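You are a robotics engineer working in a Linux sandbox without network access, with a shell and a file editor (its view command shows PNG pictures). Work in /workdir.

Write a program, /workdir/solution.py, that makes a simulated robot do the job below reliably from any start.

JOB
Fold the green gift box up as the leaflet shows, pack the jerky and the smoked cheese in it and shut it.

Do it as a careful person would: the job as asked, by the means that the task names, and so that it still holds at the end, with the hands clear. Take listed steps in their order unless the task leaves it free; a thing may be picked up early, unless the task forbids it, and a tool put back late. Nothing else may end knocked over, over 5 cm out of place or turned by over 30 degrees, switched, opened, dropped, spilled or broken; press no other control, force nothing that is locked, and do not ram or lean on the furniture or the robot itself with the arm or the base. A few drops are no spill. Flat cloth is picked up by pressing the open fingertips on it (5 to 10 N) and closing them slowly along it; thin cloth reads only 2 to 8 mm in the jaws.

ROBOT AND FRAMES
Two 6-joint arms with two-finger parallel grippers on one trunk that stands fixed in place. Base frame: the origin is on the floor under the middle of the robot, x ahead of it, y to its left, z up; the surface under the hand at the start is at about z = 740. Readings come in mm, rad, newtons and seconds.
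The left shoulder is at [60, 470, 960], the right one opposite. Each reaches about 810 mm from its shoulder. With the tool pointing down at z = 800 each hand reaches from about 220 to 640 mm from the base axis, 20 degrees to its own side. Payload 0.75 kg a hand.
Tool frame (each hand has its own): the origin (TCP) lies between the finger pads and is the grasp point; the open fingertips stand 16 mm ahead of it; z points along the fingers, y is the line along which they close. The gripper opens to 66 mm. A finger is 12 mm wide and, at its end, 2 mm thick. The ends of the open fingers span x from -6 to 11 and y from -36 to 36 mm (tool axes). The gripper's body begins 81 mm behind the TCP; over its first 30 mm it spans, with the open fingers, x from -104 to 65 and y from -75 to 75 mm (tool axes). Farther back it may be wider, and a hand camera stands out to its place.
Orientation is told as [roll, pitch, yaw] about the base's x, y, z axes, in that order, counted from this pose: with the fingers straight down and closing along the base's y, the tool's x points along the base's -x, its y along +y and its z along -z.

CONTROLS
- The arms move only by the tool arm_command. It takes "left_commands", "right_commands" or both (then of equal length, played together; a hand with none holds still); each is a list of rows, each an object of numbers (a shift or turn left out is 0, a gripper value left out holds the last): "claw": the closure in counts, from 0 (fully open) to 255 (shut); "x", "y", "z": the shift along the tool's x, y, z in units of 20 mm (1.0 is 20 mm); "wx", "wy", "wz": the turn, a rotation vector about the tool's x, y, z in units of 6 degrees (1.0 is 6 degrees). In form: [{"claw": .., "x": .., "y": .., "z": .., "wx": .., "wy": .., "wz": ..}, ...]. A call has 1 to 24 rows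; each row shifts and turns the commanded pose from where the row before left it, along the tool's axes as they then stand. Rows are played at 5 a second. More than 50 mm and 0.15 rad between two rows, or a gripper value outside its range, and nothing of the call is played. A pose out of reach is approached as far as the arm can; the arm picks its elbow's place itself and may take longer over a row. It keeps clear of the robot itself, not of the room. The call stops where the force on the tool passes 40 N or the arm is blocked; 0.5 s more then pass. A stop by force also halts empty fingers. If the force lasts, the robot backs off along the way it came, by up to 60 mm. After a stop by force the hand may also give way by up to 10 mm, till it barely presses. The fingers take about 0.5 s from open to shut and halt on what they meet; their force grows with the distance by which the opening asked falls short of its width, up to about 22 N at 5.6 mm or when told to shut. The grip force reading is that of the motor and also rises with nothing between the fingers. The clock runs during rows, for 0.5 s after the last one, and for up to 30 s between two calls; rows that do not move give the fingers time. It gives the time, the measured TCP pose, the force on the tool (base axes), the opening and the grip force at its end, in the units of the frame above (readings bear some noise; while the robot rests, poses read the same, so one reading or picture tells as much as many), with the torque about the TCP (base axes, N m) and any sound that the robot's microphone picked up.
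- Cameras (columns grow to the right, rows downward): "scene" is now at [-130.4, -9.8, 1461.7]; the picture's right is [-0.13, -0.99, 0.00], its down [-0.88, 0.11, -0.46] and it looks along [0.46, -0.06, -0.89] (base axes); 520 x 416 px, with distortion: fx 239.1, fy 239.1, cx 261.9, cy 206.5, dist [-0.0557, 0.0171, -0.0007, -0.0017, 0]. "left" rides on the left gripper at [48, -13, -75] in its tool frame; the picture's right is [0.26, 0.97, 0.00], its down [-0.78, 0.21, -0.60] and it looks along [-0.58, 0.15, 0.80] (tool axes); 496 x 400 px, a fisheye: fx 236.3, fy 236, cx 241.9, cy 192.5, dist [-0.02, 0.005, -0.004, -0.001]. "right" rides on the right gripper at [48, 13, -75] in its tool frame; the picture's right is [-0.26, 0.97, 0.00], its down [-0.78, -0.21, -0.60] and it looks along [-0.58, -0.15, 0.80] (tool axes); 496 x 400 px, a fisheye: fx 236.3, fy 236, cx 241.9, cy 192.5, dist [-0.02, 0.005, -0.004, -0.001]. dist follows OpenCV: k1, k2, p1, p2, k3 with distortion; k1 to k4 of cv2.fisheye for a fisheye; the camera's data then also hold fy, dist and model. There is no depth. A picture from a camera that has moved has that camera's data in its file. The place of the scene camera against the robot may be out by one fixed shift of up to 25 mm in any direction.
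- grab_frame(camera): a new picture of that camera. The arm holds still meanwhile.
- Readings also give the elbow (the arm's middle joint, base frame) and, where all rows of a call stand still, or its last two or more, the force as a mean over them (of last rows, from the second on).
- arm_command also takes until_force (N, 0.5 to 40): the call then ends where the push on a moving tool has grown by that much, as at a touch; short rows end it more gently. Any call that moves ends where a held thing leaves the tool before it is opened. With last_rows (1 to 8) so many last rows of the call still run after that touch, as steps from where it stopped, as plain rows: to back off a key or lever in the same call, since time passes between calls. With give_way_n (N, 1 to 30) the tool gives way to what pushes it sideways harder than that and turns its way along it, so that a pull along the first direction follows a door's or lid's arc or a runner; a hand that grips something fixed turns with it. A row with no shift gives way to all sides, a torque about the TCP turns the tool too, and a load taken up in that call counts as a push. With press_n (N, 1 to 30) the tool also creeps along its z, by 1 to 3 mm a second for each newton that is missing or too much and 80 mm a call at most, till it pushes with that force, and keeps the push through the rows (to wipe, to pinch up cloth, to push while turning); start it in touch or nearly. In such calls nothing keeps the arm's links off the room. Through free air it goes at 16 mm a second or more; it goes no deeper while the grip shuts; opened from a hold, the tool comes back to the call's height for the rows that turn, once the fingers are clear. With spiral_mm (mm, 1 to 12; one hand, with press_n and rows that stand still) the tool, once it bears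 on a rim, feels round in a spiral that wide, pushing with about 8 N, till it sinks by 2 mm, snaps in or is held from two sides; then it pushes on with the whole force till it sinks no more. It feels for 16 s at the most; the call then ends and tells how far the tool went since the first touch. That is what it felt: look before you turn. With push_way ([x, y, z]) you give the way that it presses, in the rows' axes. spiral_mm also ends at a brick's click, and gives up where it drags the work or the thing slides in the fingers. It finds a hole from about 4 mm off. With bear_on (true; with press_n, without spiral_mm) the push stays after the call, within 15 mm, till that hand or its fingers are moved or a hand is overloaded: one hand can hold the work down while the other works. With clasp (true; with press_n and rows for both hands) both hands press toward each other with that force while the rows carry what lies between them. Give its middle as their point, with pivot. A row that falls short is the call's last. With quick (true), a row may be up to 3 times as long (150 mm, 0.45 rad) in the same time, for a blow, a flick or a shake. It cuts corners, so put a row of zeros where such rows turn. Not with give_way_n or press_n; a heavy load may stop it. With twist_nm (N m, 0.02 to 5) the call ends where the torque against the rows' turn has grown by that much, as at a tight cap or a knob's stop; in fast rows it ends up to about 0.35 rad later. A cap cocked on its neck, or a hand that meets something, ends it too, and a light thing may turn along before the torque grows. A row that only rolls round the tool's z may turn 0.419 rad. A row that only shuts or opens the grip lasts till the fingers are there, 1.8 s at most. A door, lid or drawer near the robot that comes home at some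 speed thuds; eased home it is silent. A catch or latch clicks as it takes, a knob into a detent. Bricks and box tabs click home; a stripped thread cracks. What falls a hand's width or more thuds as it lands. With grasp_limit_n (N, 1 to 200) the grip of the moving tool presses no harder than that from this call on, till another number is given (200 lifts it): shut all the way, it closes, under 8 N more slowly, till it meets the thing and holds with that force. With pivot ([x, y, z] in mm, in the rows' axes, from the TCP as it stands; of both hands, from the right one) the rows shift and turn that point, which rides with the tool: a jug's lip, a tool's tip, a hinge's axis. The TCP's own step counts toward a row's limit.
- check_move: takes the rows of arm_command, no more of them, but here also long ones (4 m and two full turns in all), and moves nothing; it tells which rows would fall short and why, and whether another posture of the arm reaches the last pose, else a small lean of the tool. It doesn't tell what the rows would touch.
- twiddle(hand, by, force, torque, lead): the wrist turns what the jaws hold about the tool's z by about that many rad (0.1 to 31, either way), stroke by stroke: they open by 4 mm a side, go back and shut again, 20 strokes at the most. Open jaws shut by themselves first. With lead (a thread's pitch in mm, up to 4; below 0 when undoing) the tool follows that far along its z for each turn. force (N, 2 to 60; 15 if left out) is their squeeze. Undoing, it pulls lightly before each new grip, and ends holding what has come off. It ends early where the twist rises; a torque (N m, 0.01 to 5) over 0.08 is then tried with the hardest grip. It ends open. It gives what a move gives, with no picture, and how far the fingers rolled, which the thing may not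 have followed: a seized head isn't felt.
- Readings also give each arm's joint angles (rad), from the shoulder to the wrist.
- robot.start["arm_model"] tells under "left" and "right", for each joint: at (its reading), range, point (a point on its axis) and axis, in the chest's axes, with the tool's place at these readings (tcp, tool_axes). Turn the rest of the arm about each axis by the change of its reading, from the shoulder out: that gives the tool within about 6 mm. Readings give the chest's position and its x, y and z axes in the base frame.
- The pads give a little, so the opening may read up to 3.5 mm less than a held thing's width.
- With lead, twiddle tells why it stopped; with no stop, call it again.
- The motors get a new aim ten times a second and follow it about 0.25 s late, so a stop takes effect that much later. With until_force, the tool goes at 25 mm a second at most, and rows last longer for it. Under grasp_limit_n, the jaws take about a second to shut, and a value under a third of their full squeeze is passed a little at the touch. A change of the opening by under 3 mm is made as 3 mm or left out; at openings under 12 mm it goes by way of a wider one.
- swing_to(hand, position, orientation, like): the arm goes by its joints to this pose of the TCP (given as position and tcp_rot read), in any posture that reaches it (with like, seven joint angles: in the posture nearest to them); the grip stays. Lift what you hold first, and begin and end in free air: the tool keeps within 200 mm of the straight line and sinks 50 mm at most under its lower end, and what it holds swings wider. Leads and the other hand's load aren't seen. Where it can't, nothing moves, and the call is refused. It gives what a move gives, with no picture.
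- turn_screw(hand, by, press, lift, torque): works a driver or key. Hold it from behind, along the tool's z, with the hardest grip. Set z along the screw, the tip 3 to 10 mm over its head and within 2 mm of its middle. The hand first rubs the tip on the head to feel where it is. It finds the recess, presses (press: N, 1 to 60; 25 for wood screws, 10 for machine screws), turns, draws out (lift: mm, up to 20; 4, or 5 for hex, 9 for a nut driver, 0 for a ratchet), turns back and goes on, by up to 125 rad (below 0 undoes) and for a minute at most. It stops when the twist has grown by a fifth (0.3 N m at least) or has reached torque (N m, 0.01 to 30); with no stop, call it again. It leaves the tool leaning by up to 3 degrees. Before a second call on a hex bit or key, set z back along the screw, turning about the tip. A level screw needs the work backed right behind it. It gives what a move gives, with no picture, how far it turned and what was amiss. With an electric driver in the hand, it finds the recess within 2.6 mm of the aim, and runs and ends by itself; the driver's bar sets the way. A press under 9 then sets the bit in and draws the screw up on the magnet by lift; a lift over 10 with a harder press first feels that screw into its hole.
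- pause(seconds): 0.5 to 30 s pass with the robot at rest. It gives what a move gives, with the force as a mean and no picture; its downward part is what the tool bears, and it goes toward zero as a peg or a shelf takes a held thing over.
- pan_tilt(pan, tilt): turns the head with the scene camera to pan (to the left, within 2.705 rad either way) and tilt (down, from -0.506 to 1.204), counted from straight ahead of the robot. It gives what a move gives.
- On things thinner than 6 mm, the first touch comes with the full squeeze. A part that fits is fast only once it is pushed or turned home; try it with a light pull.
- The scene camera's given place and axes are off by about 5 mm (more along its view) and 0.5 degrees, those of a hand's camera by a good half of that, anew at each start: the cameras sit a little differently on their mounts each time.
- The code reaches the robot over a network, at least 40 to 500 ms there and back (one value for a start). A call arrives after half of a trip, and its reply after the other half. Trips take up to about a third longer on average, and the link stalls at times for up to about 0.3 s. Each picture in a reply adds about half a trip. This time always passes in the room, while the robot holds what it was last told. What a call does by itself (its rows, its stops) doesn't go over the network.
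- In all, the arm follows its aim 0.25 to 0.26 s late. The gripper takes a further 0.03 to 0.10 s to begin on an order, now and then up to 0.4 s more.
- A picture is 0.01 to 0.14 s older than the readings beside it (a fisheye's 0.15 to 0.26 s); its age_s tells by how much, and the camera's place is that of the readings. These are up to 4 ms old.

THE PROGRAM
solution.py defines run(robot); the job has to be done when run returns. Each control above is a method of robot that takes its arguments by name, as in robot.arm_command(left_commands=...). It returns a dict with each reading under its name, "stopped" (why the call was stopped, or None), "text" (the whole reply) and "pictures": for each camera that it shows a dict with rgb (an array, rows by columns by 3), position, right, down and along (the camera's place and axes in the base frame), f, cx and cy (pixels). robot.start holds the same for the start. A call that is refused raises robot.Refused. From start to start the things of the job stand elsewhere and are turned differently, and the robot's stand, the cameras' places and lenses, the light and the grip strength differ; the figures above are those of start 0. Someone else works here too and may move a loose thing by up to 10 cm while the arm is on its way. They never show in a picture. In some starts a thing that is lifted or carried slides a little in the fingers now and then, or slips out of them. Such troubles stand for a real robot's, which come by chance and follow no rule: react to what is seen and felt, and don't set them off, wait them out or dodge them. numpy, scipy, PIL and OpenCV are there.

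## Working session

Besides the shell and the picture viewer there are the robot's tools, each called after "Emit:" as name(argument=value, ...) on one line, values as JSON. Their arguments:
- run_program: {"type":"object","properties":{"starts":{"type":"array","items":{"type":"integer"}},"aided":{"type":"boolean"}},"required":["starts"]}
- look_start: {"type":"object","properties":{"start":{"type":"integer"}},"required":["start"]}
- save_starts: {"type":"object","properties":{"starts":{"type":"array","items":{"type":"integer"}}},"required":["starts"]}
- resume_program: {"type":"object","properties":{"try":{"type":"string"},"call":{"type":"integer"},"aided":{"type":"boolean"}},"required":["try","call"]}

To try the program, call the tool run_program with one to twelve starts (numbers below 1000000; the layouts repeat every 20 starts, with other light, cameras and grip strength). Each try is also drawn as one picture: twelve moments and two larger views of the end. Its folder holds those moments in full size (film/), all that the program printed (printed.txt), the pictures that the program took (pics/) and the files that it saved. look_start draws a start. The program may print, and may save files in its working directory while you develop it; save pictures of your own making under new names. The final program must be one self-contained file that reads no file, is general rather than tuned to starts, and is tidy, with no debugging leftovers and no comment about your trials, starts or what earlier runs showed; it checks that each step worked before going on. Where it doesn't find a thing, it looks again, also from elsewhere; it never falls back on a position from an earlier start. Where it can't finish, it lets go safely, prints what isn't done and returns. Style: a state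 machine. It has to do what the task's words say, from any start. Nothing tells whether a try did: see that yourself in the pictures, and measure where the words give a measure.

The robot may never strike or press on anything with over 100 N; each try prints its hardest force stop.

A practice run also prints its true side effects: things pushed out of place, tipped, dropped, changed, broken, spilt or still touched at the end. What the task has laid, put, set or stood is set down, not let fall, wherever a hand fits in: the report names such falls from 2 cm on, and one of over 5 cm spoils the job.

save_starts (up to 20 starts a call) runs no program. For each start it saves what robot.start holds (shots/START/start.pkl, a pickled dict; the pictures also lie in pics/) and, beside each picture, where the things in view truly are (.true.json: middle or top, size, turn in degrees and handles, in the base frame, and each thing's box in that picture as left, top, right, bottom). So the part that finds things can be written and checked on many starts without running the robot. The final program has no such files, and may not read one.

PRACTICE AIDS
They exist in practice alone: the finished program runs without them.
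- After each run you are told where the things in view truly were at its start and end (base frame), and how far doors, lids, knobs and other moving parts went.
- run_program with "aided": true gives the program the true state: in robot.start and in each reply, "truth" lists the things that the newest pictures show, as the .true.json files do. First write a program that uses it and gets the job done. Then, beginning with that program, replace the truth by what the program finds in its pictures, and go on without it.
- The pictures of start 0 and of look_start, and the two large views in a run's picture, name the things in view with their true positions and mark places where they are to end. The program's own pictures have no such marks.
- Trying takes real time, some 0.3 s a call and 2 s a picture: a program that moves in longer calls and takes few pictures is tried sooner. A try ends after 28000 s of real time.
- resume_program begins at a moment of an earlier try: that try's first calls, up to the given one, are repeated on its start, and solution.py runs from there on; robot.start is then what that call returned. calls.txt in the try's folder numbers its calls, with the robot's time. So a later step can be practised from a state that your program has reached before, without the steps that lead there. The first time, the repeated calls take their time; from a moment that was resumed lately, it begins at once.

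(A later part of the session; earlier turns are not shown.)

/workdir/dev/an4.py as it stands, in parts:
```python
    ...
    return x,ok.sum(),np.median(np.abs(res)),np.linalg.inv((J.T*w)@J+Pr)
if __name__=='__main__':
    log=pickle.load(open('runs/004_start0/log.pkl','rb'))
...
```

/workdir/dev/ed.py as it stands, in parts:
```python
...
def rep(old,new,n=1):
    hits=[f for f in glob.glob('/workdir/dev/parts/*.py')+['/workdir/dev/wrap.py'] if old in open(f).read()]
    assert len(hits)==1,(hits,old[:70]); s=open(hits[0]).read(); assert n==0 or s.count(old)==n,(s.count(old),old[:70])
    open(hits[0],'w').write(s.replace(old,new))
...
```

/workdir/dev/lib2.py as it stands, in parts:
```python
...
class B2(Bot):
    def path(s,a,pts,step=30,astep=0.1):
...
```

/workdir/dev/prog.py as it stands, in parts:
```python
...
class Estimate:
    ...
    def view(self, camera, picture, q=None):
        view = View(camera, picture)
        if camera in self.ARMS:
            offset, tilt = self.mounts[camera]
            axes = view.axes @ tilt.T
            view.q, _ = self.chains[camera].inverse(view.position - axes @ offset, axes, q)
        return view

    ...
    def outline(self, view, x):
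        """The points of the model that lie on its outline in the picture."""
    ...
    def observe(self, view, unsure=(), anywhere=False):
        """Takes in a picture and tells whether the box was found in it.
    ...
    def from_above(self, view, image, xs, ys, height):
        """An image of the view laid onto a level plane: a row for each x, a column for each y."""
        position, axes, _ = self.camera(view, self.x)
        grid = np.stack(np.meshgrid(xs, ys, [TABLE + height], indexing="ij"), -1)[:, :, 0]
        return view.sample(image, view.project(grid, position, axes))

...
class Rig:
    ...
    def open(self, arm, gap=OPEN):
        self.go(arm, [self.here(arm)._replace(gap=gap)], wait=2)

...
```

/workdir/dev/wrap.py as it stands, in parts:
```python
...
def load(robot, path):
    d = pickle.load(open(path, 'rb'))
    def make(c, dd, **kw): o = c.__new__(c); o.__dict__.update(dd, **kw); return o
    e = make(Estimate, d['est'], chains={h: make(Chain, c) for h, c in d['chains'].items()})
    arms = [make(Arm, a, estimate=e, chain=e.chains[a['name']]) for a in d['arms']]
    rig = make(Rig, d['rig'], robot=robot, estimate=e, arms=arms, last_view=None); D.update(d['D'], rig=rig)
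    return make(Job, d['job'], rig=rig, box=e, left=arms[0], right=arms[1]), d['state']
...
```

```bash
cd /workdir && sed -n 136,175p runs/049_start0/log.txt | cut -c1-190; grep -n "def stroke" -A42 dev/lib2.py
```

```text
157 LOOK left True n222 s0.95 0.7s pose[325.3 171.8  -0.3] err[ 1.3 -0.2 -0.3] Rs=-4~0/0
158 raise_side:1137 l[109 51 89] e[-2 1 -1] F[-9 4 1] o66 box[-1 0 2 0 0]
159 raise_side:1138 r[-3 -68 66] e[-3 -3 -4] F[-6 -10 4] o0 box[-1 0 2 0 0]
160 raise_side:1139 r[-1 -66 13] e[-1 -1 -4] F[-5 -8 6] o0 box[-1 0 2 0 0]
161 raise_side:1139 r[-1 -64 4] e[-1 1 1] F[-5 -8 8] o0 box[0 1 2 0 0]
162 raise_side:1139 r[-1 -65 4] e[-1 0 1] F[3 5 16] o0 box[-1 0 1 0 0]
163 look:906 l[110 51 89] e[-1 1 -1] F[-5 4 0] o66 box[-1 0 1 0 0]
165 LOOK left True n136 s0.98 0.3s pose[324.9 171.1  -0.7] err[ 0.9 -0.9 -0.7] Rs=-4~0/0
166 lever_up:1086 l[111 51 16] e[-1 1 -0] F[-9 5 3] o66 box[-1 1 1 1 0]
167 lever_up:1086 l[112 52 2] e[-1 2 -0] F[-7 4 4] o66 box[-1 1 1 1 0]
168 lever_up:1086 l[112 51 2] e[-1 1 -0] F[3 1 19] o66 box[-1 1 1 1 0]
169 lever_up:1087 l[109 52 2] e[0 2 -0] F[4 -2 19] o61 box[-1 1 1 1 0]
170 lever_up:1089 l[106 51 16] e[0 1 1] F[-1 -3 22] o59 box[-1 1 1 1 0]
171 lever_up:1090 l[109 51 17] e[2 1 2] F[-2 3 8] o64 box[-1 1 1 1 0]
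172 lever_up:1092 l[112 50 9] e[-1 0 -0] F[-8 4 2] o66 box[-1 1 1 1 0]
173 lever_up:1086 l[113 49 2] e[0 -1 0] F[-5 4 4] o66 box[-1 1 1 1 0]
174 lever_up:1086 l[113 49 2] e[0 -1 0] F[2 -1 18] o66 box[-1 1 1 1 0]
175 lever_up:1087 l[109 49 2] e[1 -1 -0] F[6 -4 18] o59 box[-1 1 1 1 0]
176 lever_up:1089 l[102 48 20] e[0 -2 1] F[-4 5 26] o53 box[-1 1 1 1 0]
177 lever_up:1090 l[107 48 24] e[5 -2 5] F[1 0 10] o65 box[-1 1 1 1 0]
178 lever_up:1092 l[112 50 9] e[0 0 -1] F[-7 4 3] o66 box[-1 0 1 1 0]
179 sweep_side:1123 l[45 47 36] e[-10 -3 -4] F[8 -5 -4] o66 box[-1 0 1 1 0]
180 sweep_side:1124 l[3 50 15] e[-17 0 -8] F[1 0 3] o66 box[-1 0 1 1 0]
182 sweep_side:1131 l[69 50 67] e[0 0 -1] F[0 0 -5] o66 box[-1 0 1 1 0]
183 raise_side:1155 r[0 -64 4] e[-1 0 1] F[0 -3 2] o0 box[0 2 2 1 0]
184 raise_side:1155 r[-1 -64 62] e[-2 1 -1] F[5 10 -5] o0 box[-1 2 2 1 0]
185 raise_side:1156 r[2 -225 81] e[2 0 -2] F[4 7 -5] o0 box[-1 2 2 1 0]
186 look:906 l[-51 91 150] e[-1 1 0] F[6 -5 -1] o66 box[-1 2 2 1 0]
188 LOOK left True n211 s0.84 0.7s pose[326.8 171.5  -0.4] err[ 2.8 -1.5 -0.4] Rs=85~1/0 RFe=-25~10/0
=== raise_side (-1,) call 188 t=300
189 look:906 l[-52 91 150] e[-2 1 0] F[-4 4 0] o66 box[-3 2 2 0 0]
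191 LOOK left True n215 s0.85 0.7s pose[325.9 171.3  -0.4] err[ 1.9 -1.7 -0.4] Rs=85~1/0 RFe=-25~10/0 Ls=-4~0/0
192 carry_by_side:1024 l[85 31 83] e[-2 1 0] F[-8 5 1] o50 box[-2 2 2 0 0]
193 carry_by_side:1025 l[87 31 27] e[0 1 -1] F[0 -1 3] o50 box[-2 2 2 0 0]
194 carry_by_side:1026 l[86 32 26] e[-1 2 -2] F[-2 -1 2] o0 box[-2 2 2 0 0]
!!! TROUBLE the side is not between the fingers
195 let_go:884 l[86 33 25] e[-1 3 -3] F[-3 2 3] o24 box[-2 2 2 0 0]
196 let_go:887 l[87 33 87] e[0 3 -1] F[0 1 -4] o24 box[-2 2 2 0 0]
197 let_go:888 box[-2 2 2 0 0]
198 rest:898 l[408 208 108] e[-1 1 -2] F[0 -1 -6] o24 box[324 173 2 0 0]
50:    def stroke(s,a,H,o,Lp,sg,a0,top,P=20,d=7,tag=''):
51-        """H hinge point, o outward, sg: tool y = sg*o. inner fingertip stays pressed d inside the hinge"""
52-        def S(phi,g):
53-            t=rad(phi); y=np.cos(t)*o+np.sin(t)*Z; O=frame(np.sin(t)*o-np.cos(t)*Z,sg*y)
54-            return (*s.W(H-d*o+3*Z+g/2*y,O),-P*Z)
55-        edge=lambda al: np.array([Lp*np.cos(rad(al))+d,Lp*np.sin(rad(al))-1.5])
56-        h0=edge(a0)@[np.sin(rad(2)),np.cos(rad(2))]
57-        def geo(al):
58-            e=edge(al); g=np.sqrt(e@e-h0*h0); return np.degrees(np.arctan2(e[1],e[0])-np.arctan2(h0,g)),g
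59-        tab=np.array([geo(x) for x in np.arange(a0,110,1.)]); G=lambda p: np.interp(p,tab[:,0],tab[:,1])
60-        if not getattr(a,'frozen',False):
61-            p,O,_=S(-2,66); s.press(a,s.B(p),s.Rb.T@O,P,claw=0); s.show('press',a)
62-        a.claw=255; s.play({a:[S(-2,g) for g in np.linspace(66,G(-2),4)[1:]]},wait=2,grasp_limit_n=10); s.show('close',a)
63-        s.play({a:[S(p,G(p)) for p in np.linspace(-2,top,int(top/4)+2)[1:]]},wait=3); s.show('roll',a)
64-        a.claw=0; s.play({a:[(*a.goal(),-f*Z) for f in (12,4)]},wait=0); a.frozen=False
65-        s.play({a:[(S(p,66)[0]+min(8,4+4*i)*Z,S(p,66)[1],0*Z) for i,p in enumerate(np.linspace(top,-2,int(top/6)+2))]},wait=0); s.show('open',a)
66-    def sweep(s,a,H,o,Lp,sg,a0,hold=3):
67-        O=frame(-Z,sg*o)
68-        def P(al):
69-            t=rad(al); n=-np.sin(t)*o+np.cos(t)*Z; f=np.interp(al,[a0,a0+10,90,135],[1,3,3,5])
70-            if al<=90: p=(Lp*np.cos(t)+1.5)*o+max(3,Lp*np.sin(t)-16)*Z; F=-f*o
71-            else: p=(Lp-16)*(np.cos(t)*o+np.sin(t)*Z)+1.5*Z-1.5*n; F=f*n
72-            return (H+p-33*o,O,F)
73-        a.frozen=False
74-        s.go(a,[P(x) for x in np.linspace(a0,90,8)],step=10); s.show('sweep',a)
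75-        s.go(a,[P(x) for x in np.linspace(100,140,5)],step=10); s.call('pause',seconds=hold); s.show('sweep',a)
76-        s.go(a,[P(x)[:2] for x in (120,100,80)]+[(H+(Lp*.45-33)*o+(Lp+15)*Z,O)],step=15); s.show('back',a)
77-    def carry(s,a,p,O,c,yaw):
78-        p=np.array(p,float)
79-        s.travel(a,p+50*Z,O,0); s.go(a,[(p,O)]); a.claw=255; s.play({a:[a.goal()]*4},grasp_limit_n=15); s.show('pinch',a)
80-        s.go(a,[(p+3*Z,O)],wait=0); s.setbox(c,yaw); s.go(a,[(p+3*Z,O),(p,O)],step=15); s.show('carry',a)
81-        a.claw=0; s.play({a:[a.goal()]*2}); s.go(a,[(p+50*Z,O)]); s.show('off',a)
82-    def ear(s,a,su,sv,hold=3):
83-        H=np.array([su*86.5,sv*78.3,28])
84-        def P(al,dz=0,du=0):
85-            e=np.cos(rad(al))*sv*V-np.sin(rad(al))*su*U; x=su*e
86-            return (H+32*e+dz*Z+du*su*U,frame(-Z,np.cross(-Z,x)))
87-        s.travel(a,*P(0,50,5),100); s.go(a,[P(0,0,5)]); s.show('ear',a)
88-        a.claw=255; s.play({a:s.path(a,[P(0)])*4},grasp_limit_n=15); s.show('pinch',a)
89-        s.go(a,[P(x) for x in range(8,137,8)],astep=.142); s.call('pause',seconds=hold); s.show('turn',a)
90-        s.go(a,[P(x) for x in range(128,79,-8)],astep=.142,wait=0); a.claw=100; s.play({a:[a.goal()]*2}); s.go(a,[P(80,50)]); s.show('off',a)
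91-    def solve(s,a,p,R):
92-        best=None
```

```bash
cd /workdir && awk '/=== loosen/,/TROUBLE a side/' runs/049_start9/log.txt | cut -c1-170 | head -90
```

```text
=== loosen_inner_wall () call 133 t=216
134 look:906 l[-50 90 148] e[0 0 -2] F[-7 4 -0] o66 box[-2 1 2 1 0]
136 LOOK left True n236 s0.98 0.4s pose[328.9 164.9  -3.8] err[ 1.9 -3.1 -0.8]
137 look:906 l[-2 -166 87] e[-2 2 -3] F[-8 12 0] o66 box[-2 3 2 1 0]
139 LOOK left True n148 s0.96 0.3s pose[326.4 163.6  -3.6] err[-0.6 -4.4 -0.6]
140 lever_up:1086 l[-1 -165 15] e[-1 1 -1] F[-8 12 2] o66 box[0 4 2 1 0]
141 lever_up:1086 l[1 -167 3] e[1 -1 1] F[-3 5 4] o66 box[0 4 2 1 0]
142 lever_up:1086 l[1 -167 3] e[1 -1 1] F[0 -1 18] o65 box[0 4 2 1 0]
143 lever_up:1087 l[1 -164 3] e[1 -1 1] F[5 -7 18] o58 box[0 4 2 1 0]
144 lever_up:1089 l[1 -159 18] e[1 -2 1] F[5 -4 19] o57 box[0 4 2 1 0]
145 lever_up:1090 l[1 -162 21] e[1 -5 4] F[-2 0 6] o65 box[-1 4 2 1 0]
146 lever_up:1092 l[-1 -166 8] e[-1 1 -2] F[-7 12 2] o66 box[-1 5 2 1 0]
147 lever_up:1086 l[0 -166 3] e[0 0 1] F[-6 8 5] o66 box[-1 5 2 1 0]
148 lever_up:1086 l[0 -167 3] e[0 0 1] F[4 -7 18] o66 box[-1 5 2 1 0]
149 lever_up:1087 l[0 -162 3] e[0 0 1] F[0 -1 19] o58 box[-1 5 2 1 0]
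150 lever_up:1089 l[0 -154 22] e[0 -1 1] F[-4 4 25] o51 box[-1 5 2 1 0]
151 lever_up:1090 l[0 -159 27] e[0 -6 7] F[0 -2 8] o65 box[-1 5 2 1 0]
152 lever_up:1092 l[-2 -166 8] e[-2 0 -1] F[-7 12 2] o66 box[-1 6 2 1 0]
153 loosen_inner_wall:1102 l[0 -166 86] e[0 0 -4] F[0 -1 -6] o66 box[-1 6 2 1 0]
=== raise_side (1,) call 153 t=250
154 look:906 l[-50 90 150] e[0 0 -0] F[6 -6 -1] o66 box[-1 6 2 1 0]
156 LOOK left True n221 s0.93 0.7s pose[328.  168.5  -3.7] err[ 2.  -1.5 -0.7] Rs=-4~0/0
157 raise_side:1137 l[109 51 88] e[-3 1 -2] F[-9 3 0] o66 box[-2 1 2 1 0]
158 raise_side:1138 r[-2 -66 68] e[-2 -1 -2] F[-4 -11 3] o15 box[-2 1 2 1 0]
159 raise_side:1139 r[-1 -65 15] e[-1 0 -2] F[-4 -6 5] o0 box[-2 1 2 1 0]
160 raise_side:1139 r[-1 -64 4] e[-1 1 1] F[-5 -9 10] o0 box[-2 3 1 1 0]
161 raise_side:1139 r[-3 -67 3] e[-3 -2 0] F[4 7 16] o0 box[-3 0 1 1 0]
162 look:906 l[111 50 87] e[0 0 -3] F[-6 2 1] o66 box[-3 0 1 1 0]
164 LOOK left True n142 s0.94 0.3s pose[324.4 167.4  -4.2] err[-0.6 -1.6 -1.2] Rs=-4~0/0
165 lever_up:1086 l[111 50 16] e[-1 0 1] F[-7 3 2] o66 box[0 2 1 1 0]
166 lever_up:1086 l[112 50 2] e[-1 0 -0] F[-5 2 4] o66 box[0 2 1 1 0]
167 lever_up:1086 l[112 50 2] e[-1 0 -0] F[-1 0 17] o66 box[0 2 1 1 0]
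168 lever_up:1087 l[110 49 2] e[0 -1 -0] F[6 -4 17] o61 box[0 2 1 1 0]
169 lever_up:1089 l[106 49 16] e[-1 -1 1] F[3 -5 17] o58 box[0 2 1 1 0] Rs=4
170 lever_up:1090 l[109 49 17] e[2 -1 2] F[0 0 8] o65 box[0 2 1 1 0]
171 lever_up:1092 l[112 51 9] e[-1 1 -1] F[-9 5 2] o66 box[0 2 1 1 0]
172 lever_up:1086 l[111 50 2] e[-1 0 -0] F[-7 3 5] o66 box[0 2 1 1 0]
173 lever_up:1086 l[112 50 2] e[-1 0 -0] F[4 -2 19] o66 box[0 2 1 1 0]
174 lever_up:1087 l[109 50 2] e[0 0 -0] F[4 -1 18] o61 box[0 2 1 1 0]
175 lever_up:1089 l[104 48 21] e[2 -2 2] F[0 0 21] o56 box[0 2 1 1 0] Rs=47
176 lever_up:1090 l[107 48 24] e[5 -2 5] F[2 -1 7] o65 box[0 2 1 1 0] Rs=19
177 lever_up:1092 l[111 51 9] e[-1 1 -1] F[-9 4 2] o66 box[0 2 1 1 0]
178 sweep_side:1123 l[53 52 40] e[-2 2 -0] F[11 -3 -2] o66 box[-2 1 1 2 0] Rs=90
179 sweep_side:1124 l[22 51 26] e[2 1 3] F[11 -1 13] o66 box[-3 1 1 2 0] Rs=142 RFe=-13 RBe=-13
180 sweep_side:1128 l[20 51 24] e[3 1 5] F[7 2 19] o66 box[-3 1 1 2 0] Rs=146 RFe=-26 RBe=-26
181 sweep_side:1128 l[19 51 22] e[3 1 5] F[3 2 21] o66 box[-3 1 1 2 0] Rs=150 RFe=-37 RBe=-37
183 sweep_side:1131 l[68 51 67] e[-2 1 -1] F[-1 -1 -6] o66 box[-3 1 1 2 0] Rs=91
184 raise_side:1155 r[3 -64 5] e[-1 0 2] F[-3 -5 3] o0 box[-1 4 2 2 0]
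185 raise_side:1155 r[5 -63 61] e[1 1 -2] F[6 10 -6] o0 box[-1 4 2 2 0]
186 raise_side:1156 r[0 -223 84] e[0 2 1] F[4 8 -4] o0 box[-1 4 2 2 0]
187 look:906 l[-50 90 147] e[0 0 -3] F[8 -4 -2] o66 box[-1 4 2 2 0]
189 LOOK left True n239 s0.93 0.7s pose[326.  168.6  -2.6] err[ 2.  -2.4 -0.6] Rs=91~1/91 RBe=-25~10/-37
=== raise_side (-1,) call 189 t=313
190 look:906 l[-50 90 148] e[0 0 -2] F[4 -4 -2] o66 box[-2 2 2 1 0]
192 LOOK left True n243 s0.95 0.7s pose[325.4 168.5  -2.7] err[ 1.4 -2.5 -0.7] RBe=-25~10/-37 Ls=-4~0/0
193 carry_by_side:1024 l[84 30 81] e[-3 0 -2] F[-8 4 0] o51 box[-2 2 2 1 0]
194 carry_by_side:1025 l[84 30 26] e[-3 0 -2] F[0 -1 4] o51 box[-2 2 2 1 0]
195 carry_by_side:1026 l[84 31 25] e[-3 1 -3] F[1 0 3] o2 box[-4 3 1 1 0]
196 carry_by_side:1028 l[82 33 27] e[-5 3 -4] F[-1 -1 -6] o2 box[-6 4 3 1 1]
197 carry_by_side:1031 l[84 30 29] e[-3 0 1] F[-11 6 7] o2 box[-3 2 1 0 0]
198 carry_by_side:1032 l[84 30 25] e[-3 0 -3] F[-9 5 3] o50 box[-3 2 2 0 0]
199 carry_by_side:1033 l[85 30 80] e[-2 0 -3] F[0 1 -6] o50 box[-3 2 2 0 0]
200 look:906 l[-52 91 149] e[-2 1 -1] F[9 -4 -2] o66 box[-3 2 2 0 0]
202 LOOK left True n241 s0.95 0.7s pose[385.7 169.1  -0.2] err[ 1.7 -2.9 -0.2] RBe=-25~10/-37 Ls=-4~0/0
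203 raise_side:1137 l[-100 59 100] e[-1 1 -2] F[2 0 4] o66 box[-2 3 2 0 0]
204 raise_side:1137 l[-113 51 88] e[-2 1 -2] F[2 -1 4] o66 box[-2 3 2 0 0]
205 raise_side:1138 r[-3 -64 68] e[-3 1 -2] F[-7 -13 3] o0 box[-2 3 2 0 0]
206 raise_side:1139 r[-3 -63 15] e[-3 2 -2] F[-6 -8 6] o0 box[-2 3 2 0 0]
207 raise_side:1139 r[-3 -62 4] e[-3 3 1] F[-7 -11 8] o0 box[-2 3 1 0 0]
208 raise_side:1139 r[-4 -65 3] e[-4 0 0] F[3 4 16] o0 box[-3 2 1 0 0]
209 look:906 l[-114 51 87] e[-3 1 -3] F[0 1 3] o66 box[-3 2 1 0 0]
211 LOOK left True n153 s0.98 0.3s pose[383.4 166.5  -0.5] err[ 0.4 -4.5 -0.5] Ls=-4~0/0
212 lever_up:1086 l[-114 51 15] e[-2 1 -1] F[2 -1 3] o66 box[0 5 1 1 0]
213 lever_up:1086 l[-114 51 2] e[-2 1 0] F[-1 1 8] o66 box[0 5 1 1 0]
214 lever_up:1086 l[-114 51 2] e[-2 1 -0] F[-2 1 19] o66 box[0 5 1 1 0]
215 lever_up:1087 l[-112 51 2] e[-2 1 -0] F[-6 5 22] o62 box[0 5 1 1 0]
216 lever_up:1089 l[-107 52 14] e[0 2 -1] F[-10 9 25] o56 box[0 4 1 1 0]
217 lever_up:1090 l[-110 52 16] e[-4 2 1] F[-8 8 16] o64 box[0 4 1 1 0]
218 lever_up:1092 l[-114 51 9] e[-1 1 -1] F[5 -5 -6] o66 box[0 4 1 1 0]
219 lever_up:1086 l[-113 50 2] e[-1 0 -0] F[1 0 8] o66 box[0 4 1 1 0]
220 lever_up:1086 l[-113 50 2] e[-1 0 -0] F[0 1 15] o66 box[0 4 1 1 0]
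221 lever_up:1087 l[-110 50 2] e[-1 0 -0] F[-2 2 16] o60 box[0 4 1 1 0]
222 lever_up:1089 l[-102 52 19] e[0 2 -1] F[-11 9 28] o54 box[0 4 1 1 0]
223 lever_up:1090 l[-106 51 22] e[-4 1 3] F[-10 6 15] o64 box[0 4 1 1 0]
224 lever_up:1092 l[-115 50 8] e[-2 0 -2] F[5 -4 -6] o66 box[0 4 1 1 0]
225 sweep_side:1123 l[-47 51 41] e[8 1 1] F[-6 4 2] o66 box[0 4 1 1 0]
226 sweep_side:1124 l[-12 57 20] e[8 7 -4] F[-7 4 2] o66 box[0 4 1 1 0]
228 sweep_side:1131 l[-70 50 65] e[-1 0 -3] F[6 -6 -4] o66 box[0 4 1 1 0]
229 raise_side:1155 r[1 -61 4] e[-2 1 1] F[-5 -7 4] o0 box[2 5 1 1 0]
230 raise_side:1155 r[1 -61 62] e[-2 1 -1] F[7 12 -5] o0 box[2 5 2 1 0]
```

```bash
cd /workdir && awk '/=== make_room/,/=== loosen/' runs/049_start9/log.txt | cut -c1-200; awk '/=== make_room/,/=== loosen/' runs/049_start10/log.txt | cut -c1-200;  for s in 9 10; do grep -E "LOOK|===" runs/049_start$s/log.txt | awk '/=== lay_out/,/=== make_room/' | cut -c1-100; done
```

```text
=== make_room () call 108 t=179
109 rest:899 r[310 -319 199] e[0 1 -1] F[4 1 -2] o66 box[327 168 2 -3 0]
110 PACK scene smoked cheese 0.55 [ 422. -242.  144.] err[ 8. -5.] 1
111 rest:899 r[310 -319 199] e[0 1 -1] F[5 1 -1] o66 box[327 168 2 -3 0]
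113 close_look:1467 r[362 -279 74] e[-1 0 -1] F[-7 -5 2] o66 box[327 168 2 -3 0]
115 PACK right smoked cheese 0.68 [ 418. -238.  144.] err[ 4. -1.] 1
116 pick:1484 r[416 -239 66] e[-2 -1 -1] F[-8 -7 2] o66 box[327 168 2 -3 0]
117 pick:1485 r[416 -237 6] e[-2 1 -1] F[3 0 3] o66 box[327 168 2 -3 0]
118 pick:1486 r[416 -237 5] e[-2 1 -2] F[4 2 5] o44 box[327 168 2 -3 0]
119 pick:1488 r[414 -238 34] e[-4 0 -5] F[-1 0 -8] o44 box[327 168 2 -3 0]
120 set_aside:1529 r[433 -299 38] e[-2 -4 -1] F[-1 -1 -1] o27 box[327 168 2 -3 0] stopped in row 2 (right hand): the held thing left the tool; the commanded pose is now the measured one
!!! TROUBLE the move was stopped: stopped in row 2 (right hand): the held thing left the tool; the commanded pose is now the measured one
121 let_go:884 l[291 421 224] e[-1 0 0] F[2 -1 -4] o66 box[327 168 2 -3 0]
122 let_go:888 box[327 168 2 -3 0]
123 rest:899 l[289 421 219] e[-1 1 -1] F[0 2 2] o66 box[327 168 2 -3 0]
124 let_go:884 r[133 -458 39] e[1 0 1] F[1 2 -5] o24 box[-2 1 2 1 0]
125 let_go:887 r[136 -456 103] e[3 2 5] F[-1 -1 -6] o24 box[-2 1 2 1 0]
126 let_go:888 box[-2 1 2 1 0]
127 rest:898 r[429 -300 107] e[-2 -1 -3] F[0 0 -4] o24 box[327 168 2 -3 0]
128 rest:899 r[310 -319 199] e[0 1 -1] F[7 4 0] o66 box[327 168 2 -3 0]
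=== make_room () call 128 t=210
129 rest:899 r[309 -320 199] e[-1 0 -1] F[7 4 2] o66 box[327 168 2 -3 0]
130 PACK scene smoked cheese 0.53 [ 438. -314.  138.] err[ 10. -10.] 1
131 rest:899 r[309 -320 199] e[-1 0 -1] F[6 4 1] o66 box[327 168 2 -3 0]
132 PACK scene jerky 0.73 [ 310. -316.   93.] err[ 2. -6.] 1
133 rest:899 r[308 -320 199] e[-2 0 -1] F[4 3 0] o66 box[327 168 2 -3 0]
=== loosen_inner_wall () call 133 t=216
=== make_room () call 107 t=168
108 rest:899 r[309 -321 199] e[-1 -1 -1] F[-1 -1 -4] o66 box[311 174 2 -2 0]
109 PACK scene smoked cheese 0.52 [ 558. -166.  141.] err[14. -6.] 2
110 rest:899 r[310 -320 200] e[0 0 -0] F[-1 0 -2] o66 box[311 174 2 -2 0]
111 PACK scene jerky 0.75 [ 426. -142.  114.] err[ 7. -5.] 0
112 rest:899 r[310 -320 200] e[0 0 -0] F[1 0 -2] o66 box[311 174 2 -2 0]
114 close_look:1467 r[374 -190 74] e[0 -1 -1] F[-6 -5 2] o66 box[311 174 2 -2 0]
116 PACK right jerky 0.74 [ 422. -136.  114.] err[3. 1.] 0
117 pick:1484 r[422 -138 65] e[0 -2 -2] F[-7 -8 2] o66 box[311 174 2 -2 0]
118 pick:1485 r[421 -137 6] e[-1 -1 -1] F[1 0 4] o66 box[311 174 2 -2 0]
119 pick:1486 r[420 -138 4] e[-2 -2 -3] F[2 0 4] o50 box[311 174 2 -2 0]
120 pick:1488 r[422 -137 35] e[0 -1 -4] F[1 1 -7] o50 box[311 174 2 -2 0]
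121 set_aside:1529 r[465 -208 36] e[0 -3 -4] F[10 7 -5] o50 box[311 174 2 -2 0]
122 put:1496 r[465 -208 23] e[0 -3 -2] F[-2 -1 1] o50 box[311 174 2 -2 0]
123 put:1497 r[464 -209 4] e[-1 -4 -4] F[1 0 3] o50 box[311 174 2 -2 0]
124 put:1498 r[462 -209 3] e[-3 -4 -5] F[-8 -4 3] o59 box[311 174 2 -2 0]
125 put:1499 r[466 -208 91] e[1 -3 -1] F[0 -1 -6] o59 box[311 174 2 -2 0]
126 rest:898 r[465 -209 108] e[0 -4 -2] F[0 0 -5] o59 box[311 174 2 -2 0]
127 rest:899 r[312 -319 198] e[2 1 -2] F[6 4 0] o66 box[311 174 2 -2 0]
=== loosen_inner_wall () call 127 t=198
=== lay_out () call 75 t=131
 79 LOOK left True n232 s0.90 0.3s pose[360.5  15.5 -20. ] err[ 1.5 -3.5 -1. ]
 82 LOOK left True n204 s0.91 0.4s pose[360.   16.  -20.1] err[ 1.  -3.  -1.1]
 89 LOOK right True n219 s0.91 0.3s pose[361.1  16.7 -19.9] err[ 2.1 -2.3 -0.9]
101 LOOK left True n234 s0.98 0.4s pose[329.1 164.1  -3.8] err[ 2.1 -3.9 -0.8]
105 LOOK right True n226 s0.88 0.3s pose[329.3 166.8  -3.7] err[ 2.3 -1.2 -0.7]
108 LOOK scene True n226 s0.96 0.3s pose[329.3 167.1  -3.6] err[ 2.3 -0.9 -0.6]
=== make_room () call 108 t=179
=== lay_out () call 75 t=125
 79 LOOK left True n235 s0.96 0.4s pose[361.3 167.7  -0.1] err[-2.7 -5.3 -0.1]
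 82 LOOK left True n210 s0.92 0.3s pose[362.2 167.   -0. ] err[-1.8 -6.  -0. ]
 89 LOOK right True n225 s0.96 0.3s pose[363.1 168.6   0.1] err[-0.9 -4.4  0.1]
100 LOOK left True n202 s0.96 0.4s pose[307.7 170.   -1.7] err[-3.3 -4.   0.3]
104 LOOK right True n233 s0.92 0.3s pose[309.2 171.7  -1.3] err[-1.8 -2.3  0.7]
107 LOOK scene True n210 s0.96 0.3s pose[309.2 171.9  -1.3] err[-1.8 -2.1  0.7]
=== make_room () call 107 t=168
```

```bash
cd /workdir && for s in 9 10; do grep -E "set_finger_on_blank:983" runs/049_start$s/log.txt | head -8 | cut -c1-100 | sed -n '3p;6p'; done; python3 - <<'E'
import json,glob,cv2,numpy as np
for s in range(20):
    for f in glob.glob(f'shots/{s}/pics/*.true.json'):
        L=[t for t in json.load(open(f))['things'] if 'leaflet' in t['name']]
        if L: print(s,{k:v for k,v in L[0].items() if k in('centre','size','yaw','tilt')}); break
ims=[cv2.imread(glob.glob(f'shots/{s}/pics/*scene.png')[0])[20:300,60:460] for s in (3,7,10,0,9,15)]
cv2.imwrite('v.png',np.vstack([np.hstack(ims[:3]),np.hstack(ims[3:])]))
E
```

```text
 33 set_finger_on_blank:983 r[33 -106 8] e[-1 4 5] F[1 0 9] o0 box[6 6 2 0 0]
 71 set_finger_on_blank:983 l[-54 202 3] e[1 2 0] F[1 0 8] o0 box[-2 4 2 0 0]
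 33 set_finger_on_blank:983 r[-15 -107 9] e[3 3 6] F[2 4 10] o0 box[-4 12 2 0 0]
 71 set_finger_on_blank:983 l[-13 202 5] e[0 2 2] F[-3 3 16] o0 box[1 5 2 0 0]
4 {'centre': [677.0, -625.0, 873.0], 'size': [420.0, 193.0, 265.0], 'yaw': -90.0, 'tilt': 0}
5 {'centre': [695.0, 254.0, 873.0], 'size': [420.0, 193.0, 265.0], 'yaw': -96.0, 'tilt': 0}
9 {'centre': [654.0, 34.0, 873.0], 'size': [420.0, 193.0, 265.0], 'yaw': -93.0, 'tilt': 0}
```

View /workdir/v.png

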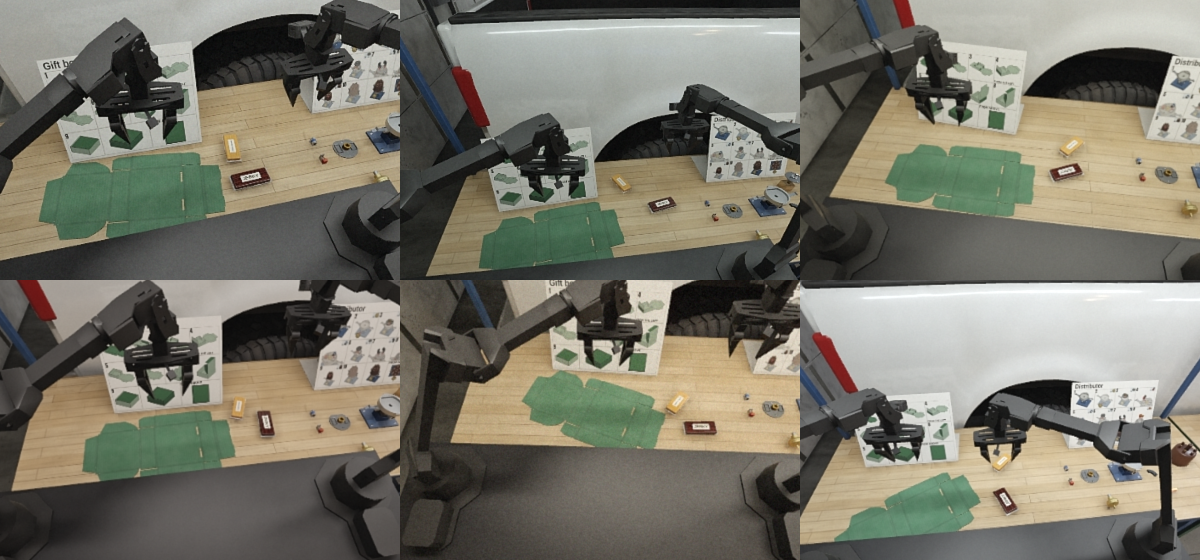

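```bash
cd /workdir && cat > dev/lk.py <<'E'
import sys,pickle,glob; sys.path.insert(0,'/workdir/dev')
from prog import *
np.set_printoptions(precision=1,suppress=True,linewidth=220)
def load(run,n):
    d=pickle.load(open(glob.glob(f'/workdir/runs/{run}*')[0]+f'/look_{int(n):03d}.pkl','rb'))
    def make(c,dd): o=c.__new__(c); o.__dict__.update(dd); return o
    e=make(Estimate,dict(x=d['x'].copy(),spread=d['P'].copy(),mounts=d['mounts'],chains={h:make(Chain,c) for h,c in d['chains'].items()}))
    return e,e.view(d['cam'],d['pic'],d['q']),d
def overlay(e,v,d,x=None,sc=1.5,flip=True):
    x=e.x if x is None else x
    im=cv2.resize((255*(d['pic']['rgb'][...,::-1]/255.)**0.75).astype(np.uint8),None,fx=sc,fy=sc,interpolation=cv2.INTER_CUBIC)
    o=e.outline(v,x)
    for p in v.edges: cv2.circle(im,tuple(np.round((p+.5)*sc-.5).astype(int).tolist()),0,(255,0,0),-1)
    for p in o.pixels: cv2.circle(im,tuple(np.round((p+.5)*sc-.5).astype(int).tolist()),1,(0,0,255),-1)
    return im[::-1,::-1].copy() if flip and d['cam']!='scene' else im
if __name__=='__main__':
    ims=[]
    for a in sys.argv[1:]:
        r,n=a.split('@'); e,v,d=load(r,n); ok=e.observe(v,d['unsure']); print(a,d['where'],ok,e.pose,e.x[e.FOLDS].round())
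        im=cv2.resize(overlay(e,v,d),(620,500),interpolation=cv2.INTER_AREA); cv2.putText(im,a,(5,20),0,.6,(0,0,255),2); ims.append(im)
    c=min(len(ims),2) if len(ims)==4 else min(len(ims),3)
    while len(ims)%c: ims.append(ims[0]*0)
    cv2.imwrite('/workdir/v.png',np.vstack([np.hstack(ims[i:i+c]) for i in range(0,len(ims),c)]))
E
python3 - <<'E'
import sys; sys.path.insert(0,'dev'); from lk import *
out=[]
for r in ('049_start10','049_start9','049_start0'):
    e,v,d=load(r,76); xs=np.arange(420.,700,1.5); ys=np.arange(-200.,600,1.5)
    rgb=np.stack([e.from_above(v,v.rgb[...,k],xs,ys,0) for k in (2,1,0)],-1).astype(np.uint8); w=(e.from_above(v,v.white,xs,ys,0)*255).astype(np.uint8)
    out.append(np.hstack([rgb,np.dstack([w]*3)])[::-1,::-1])
cv2.imwrite('v.png',np.vstack(out))
E
```

```text
(no output)
```

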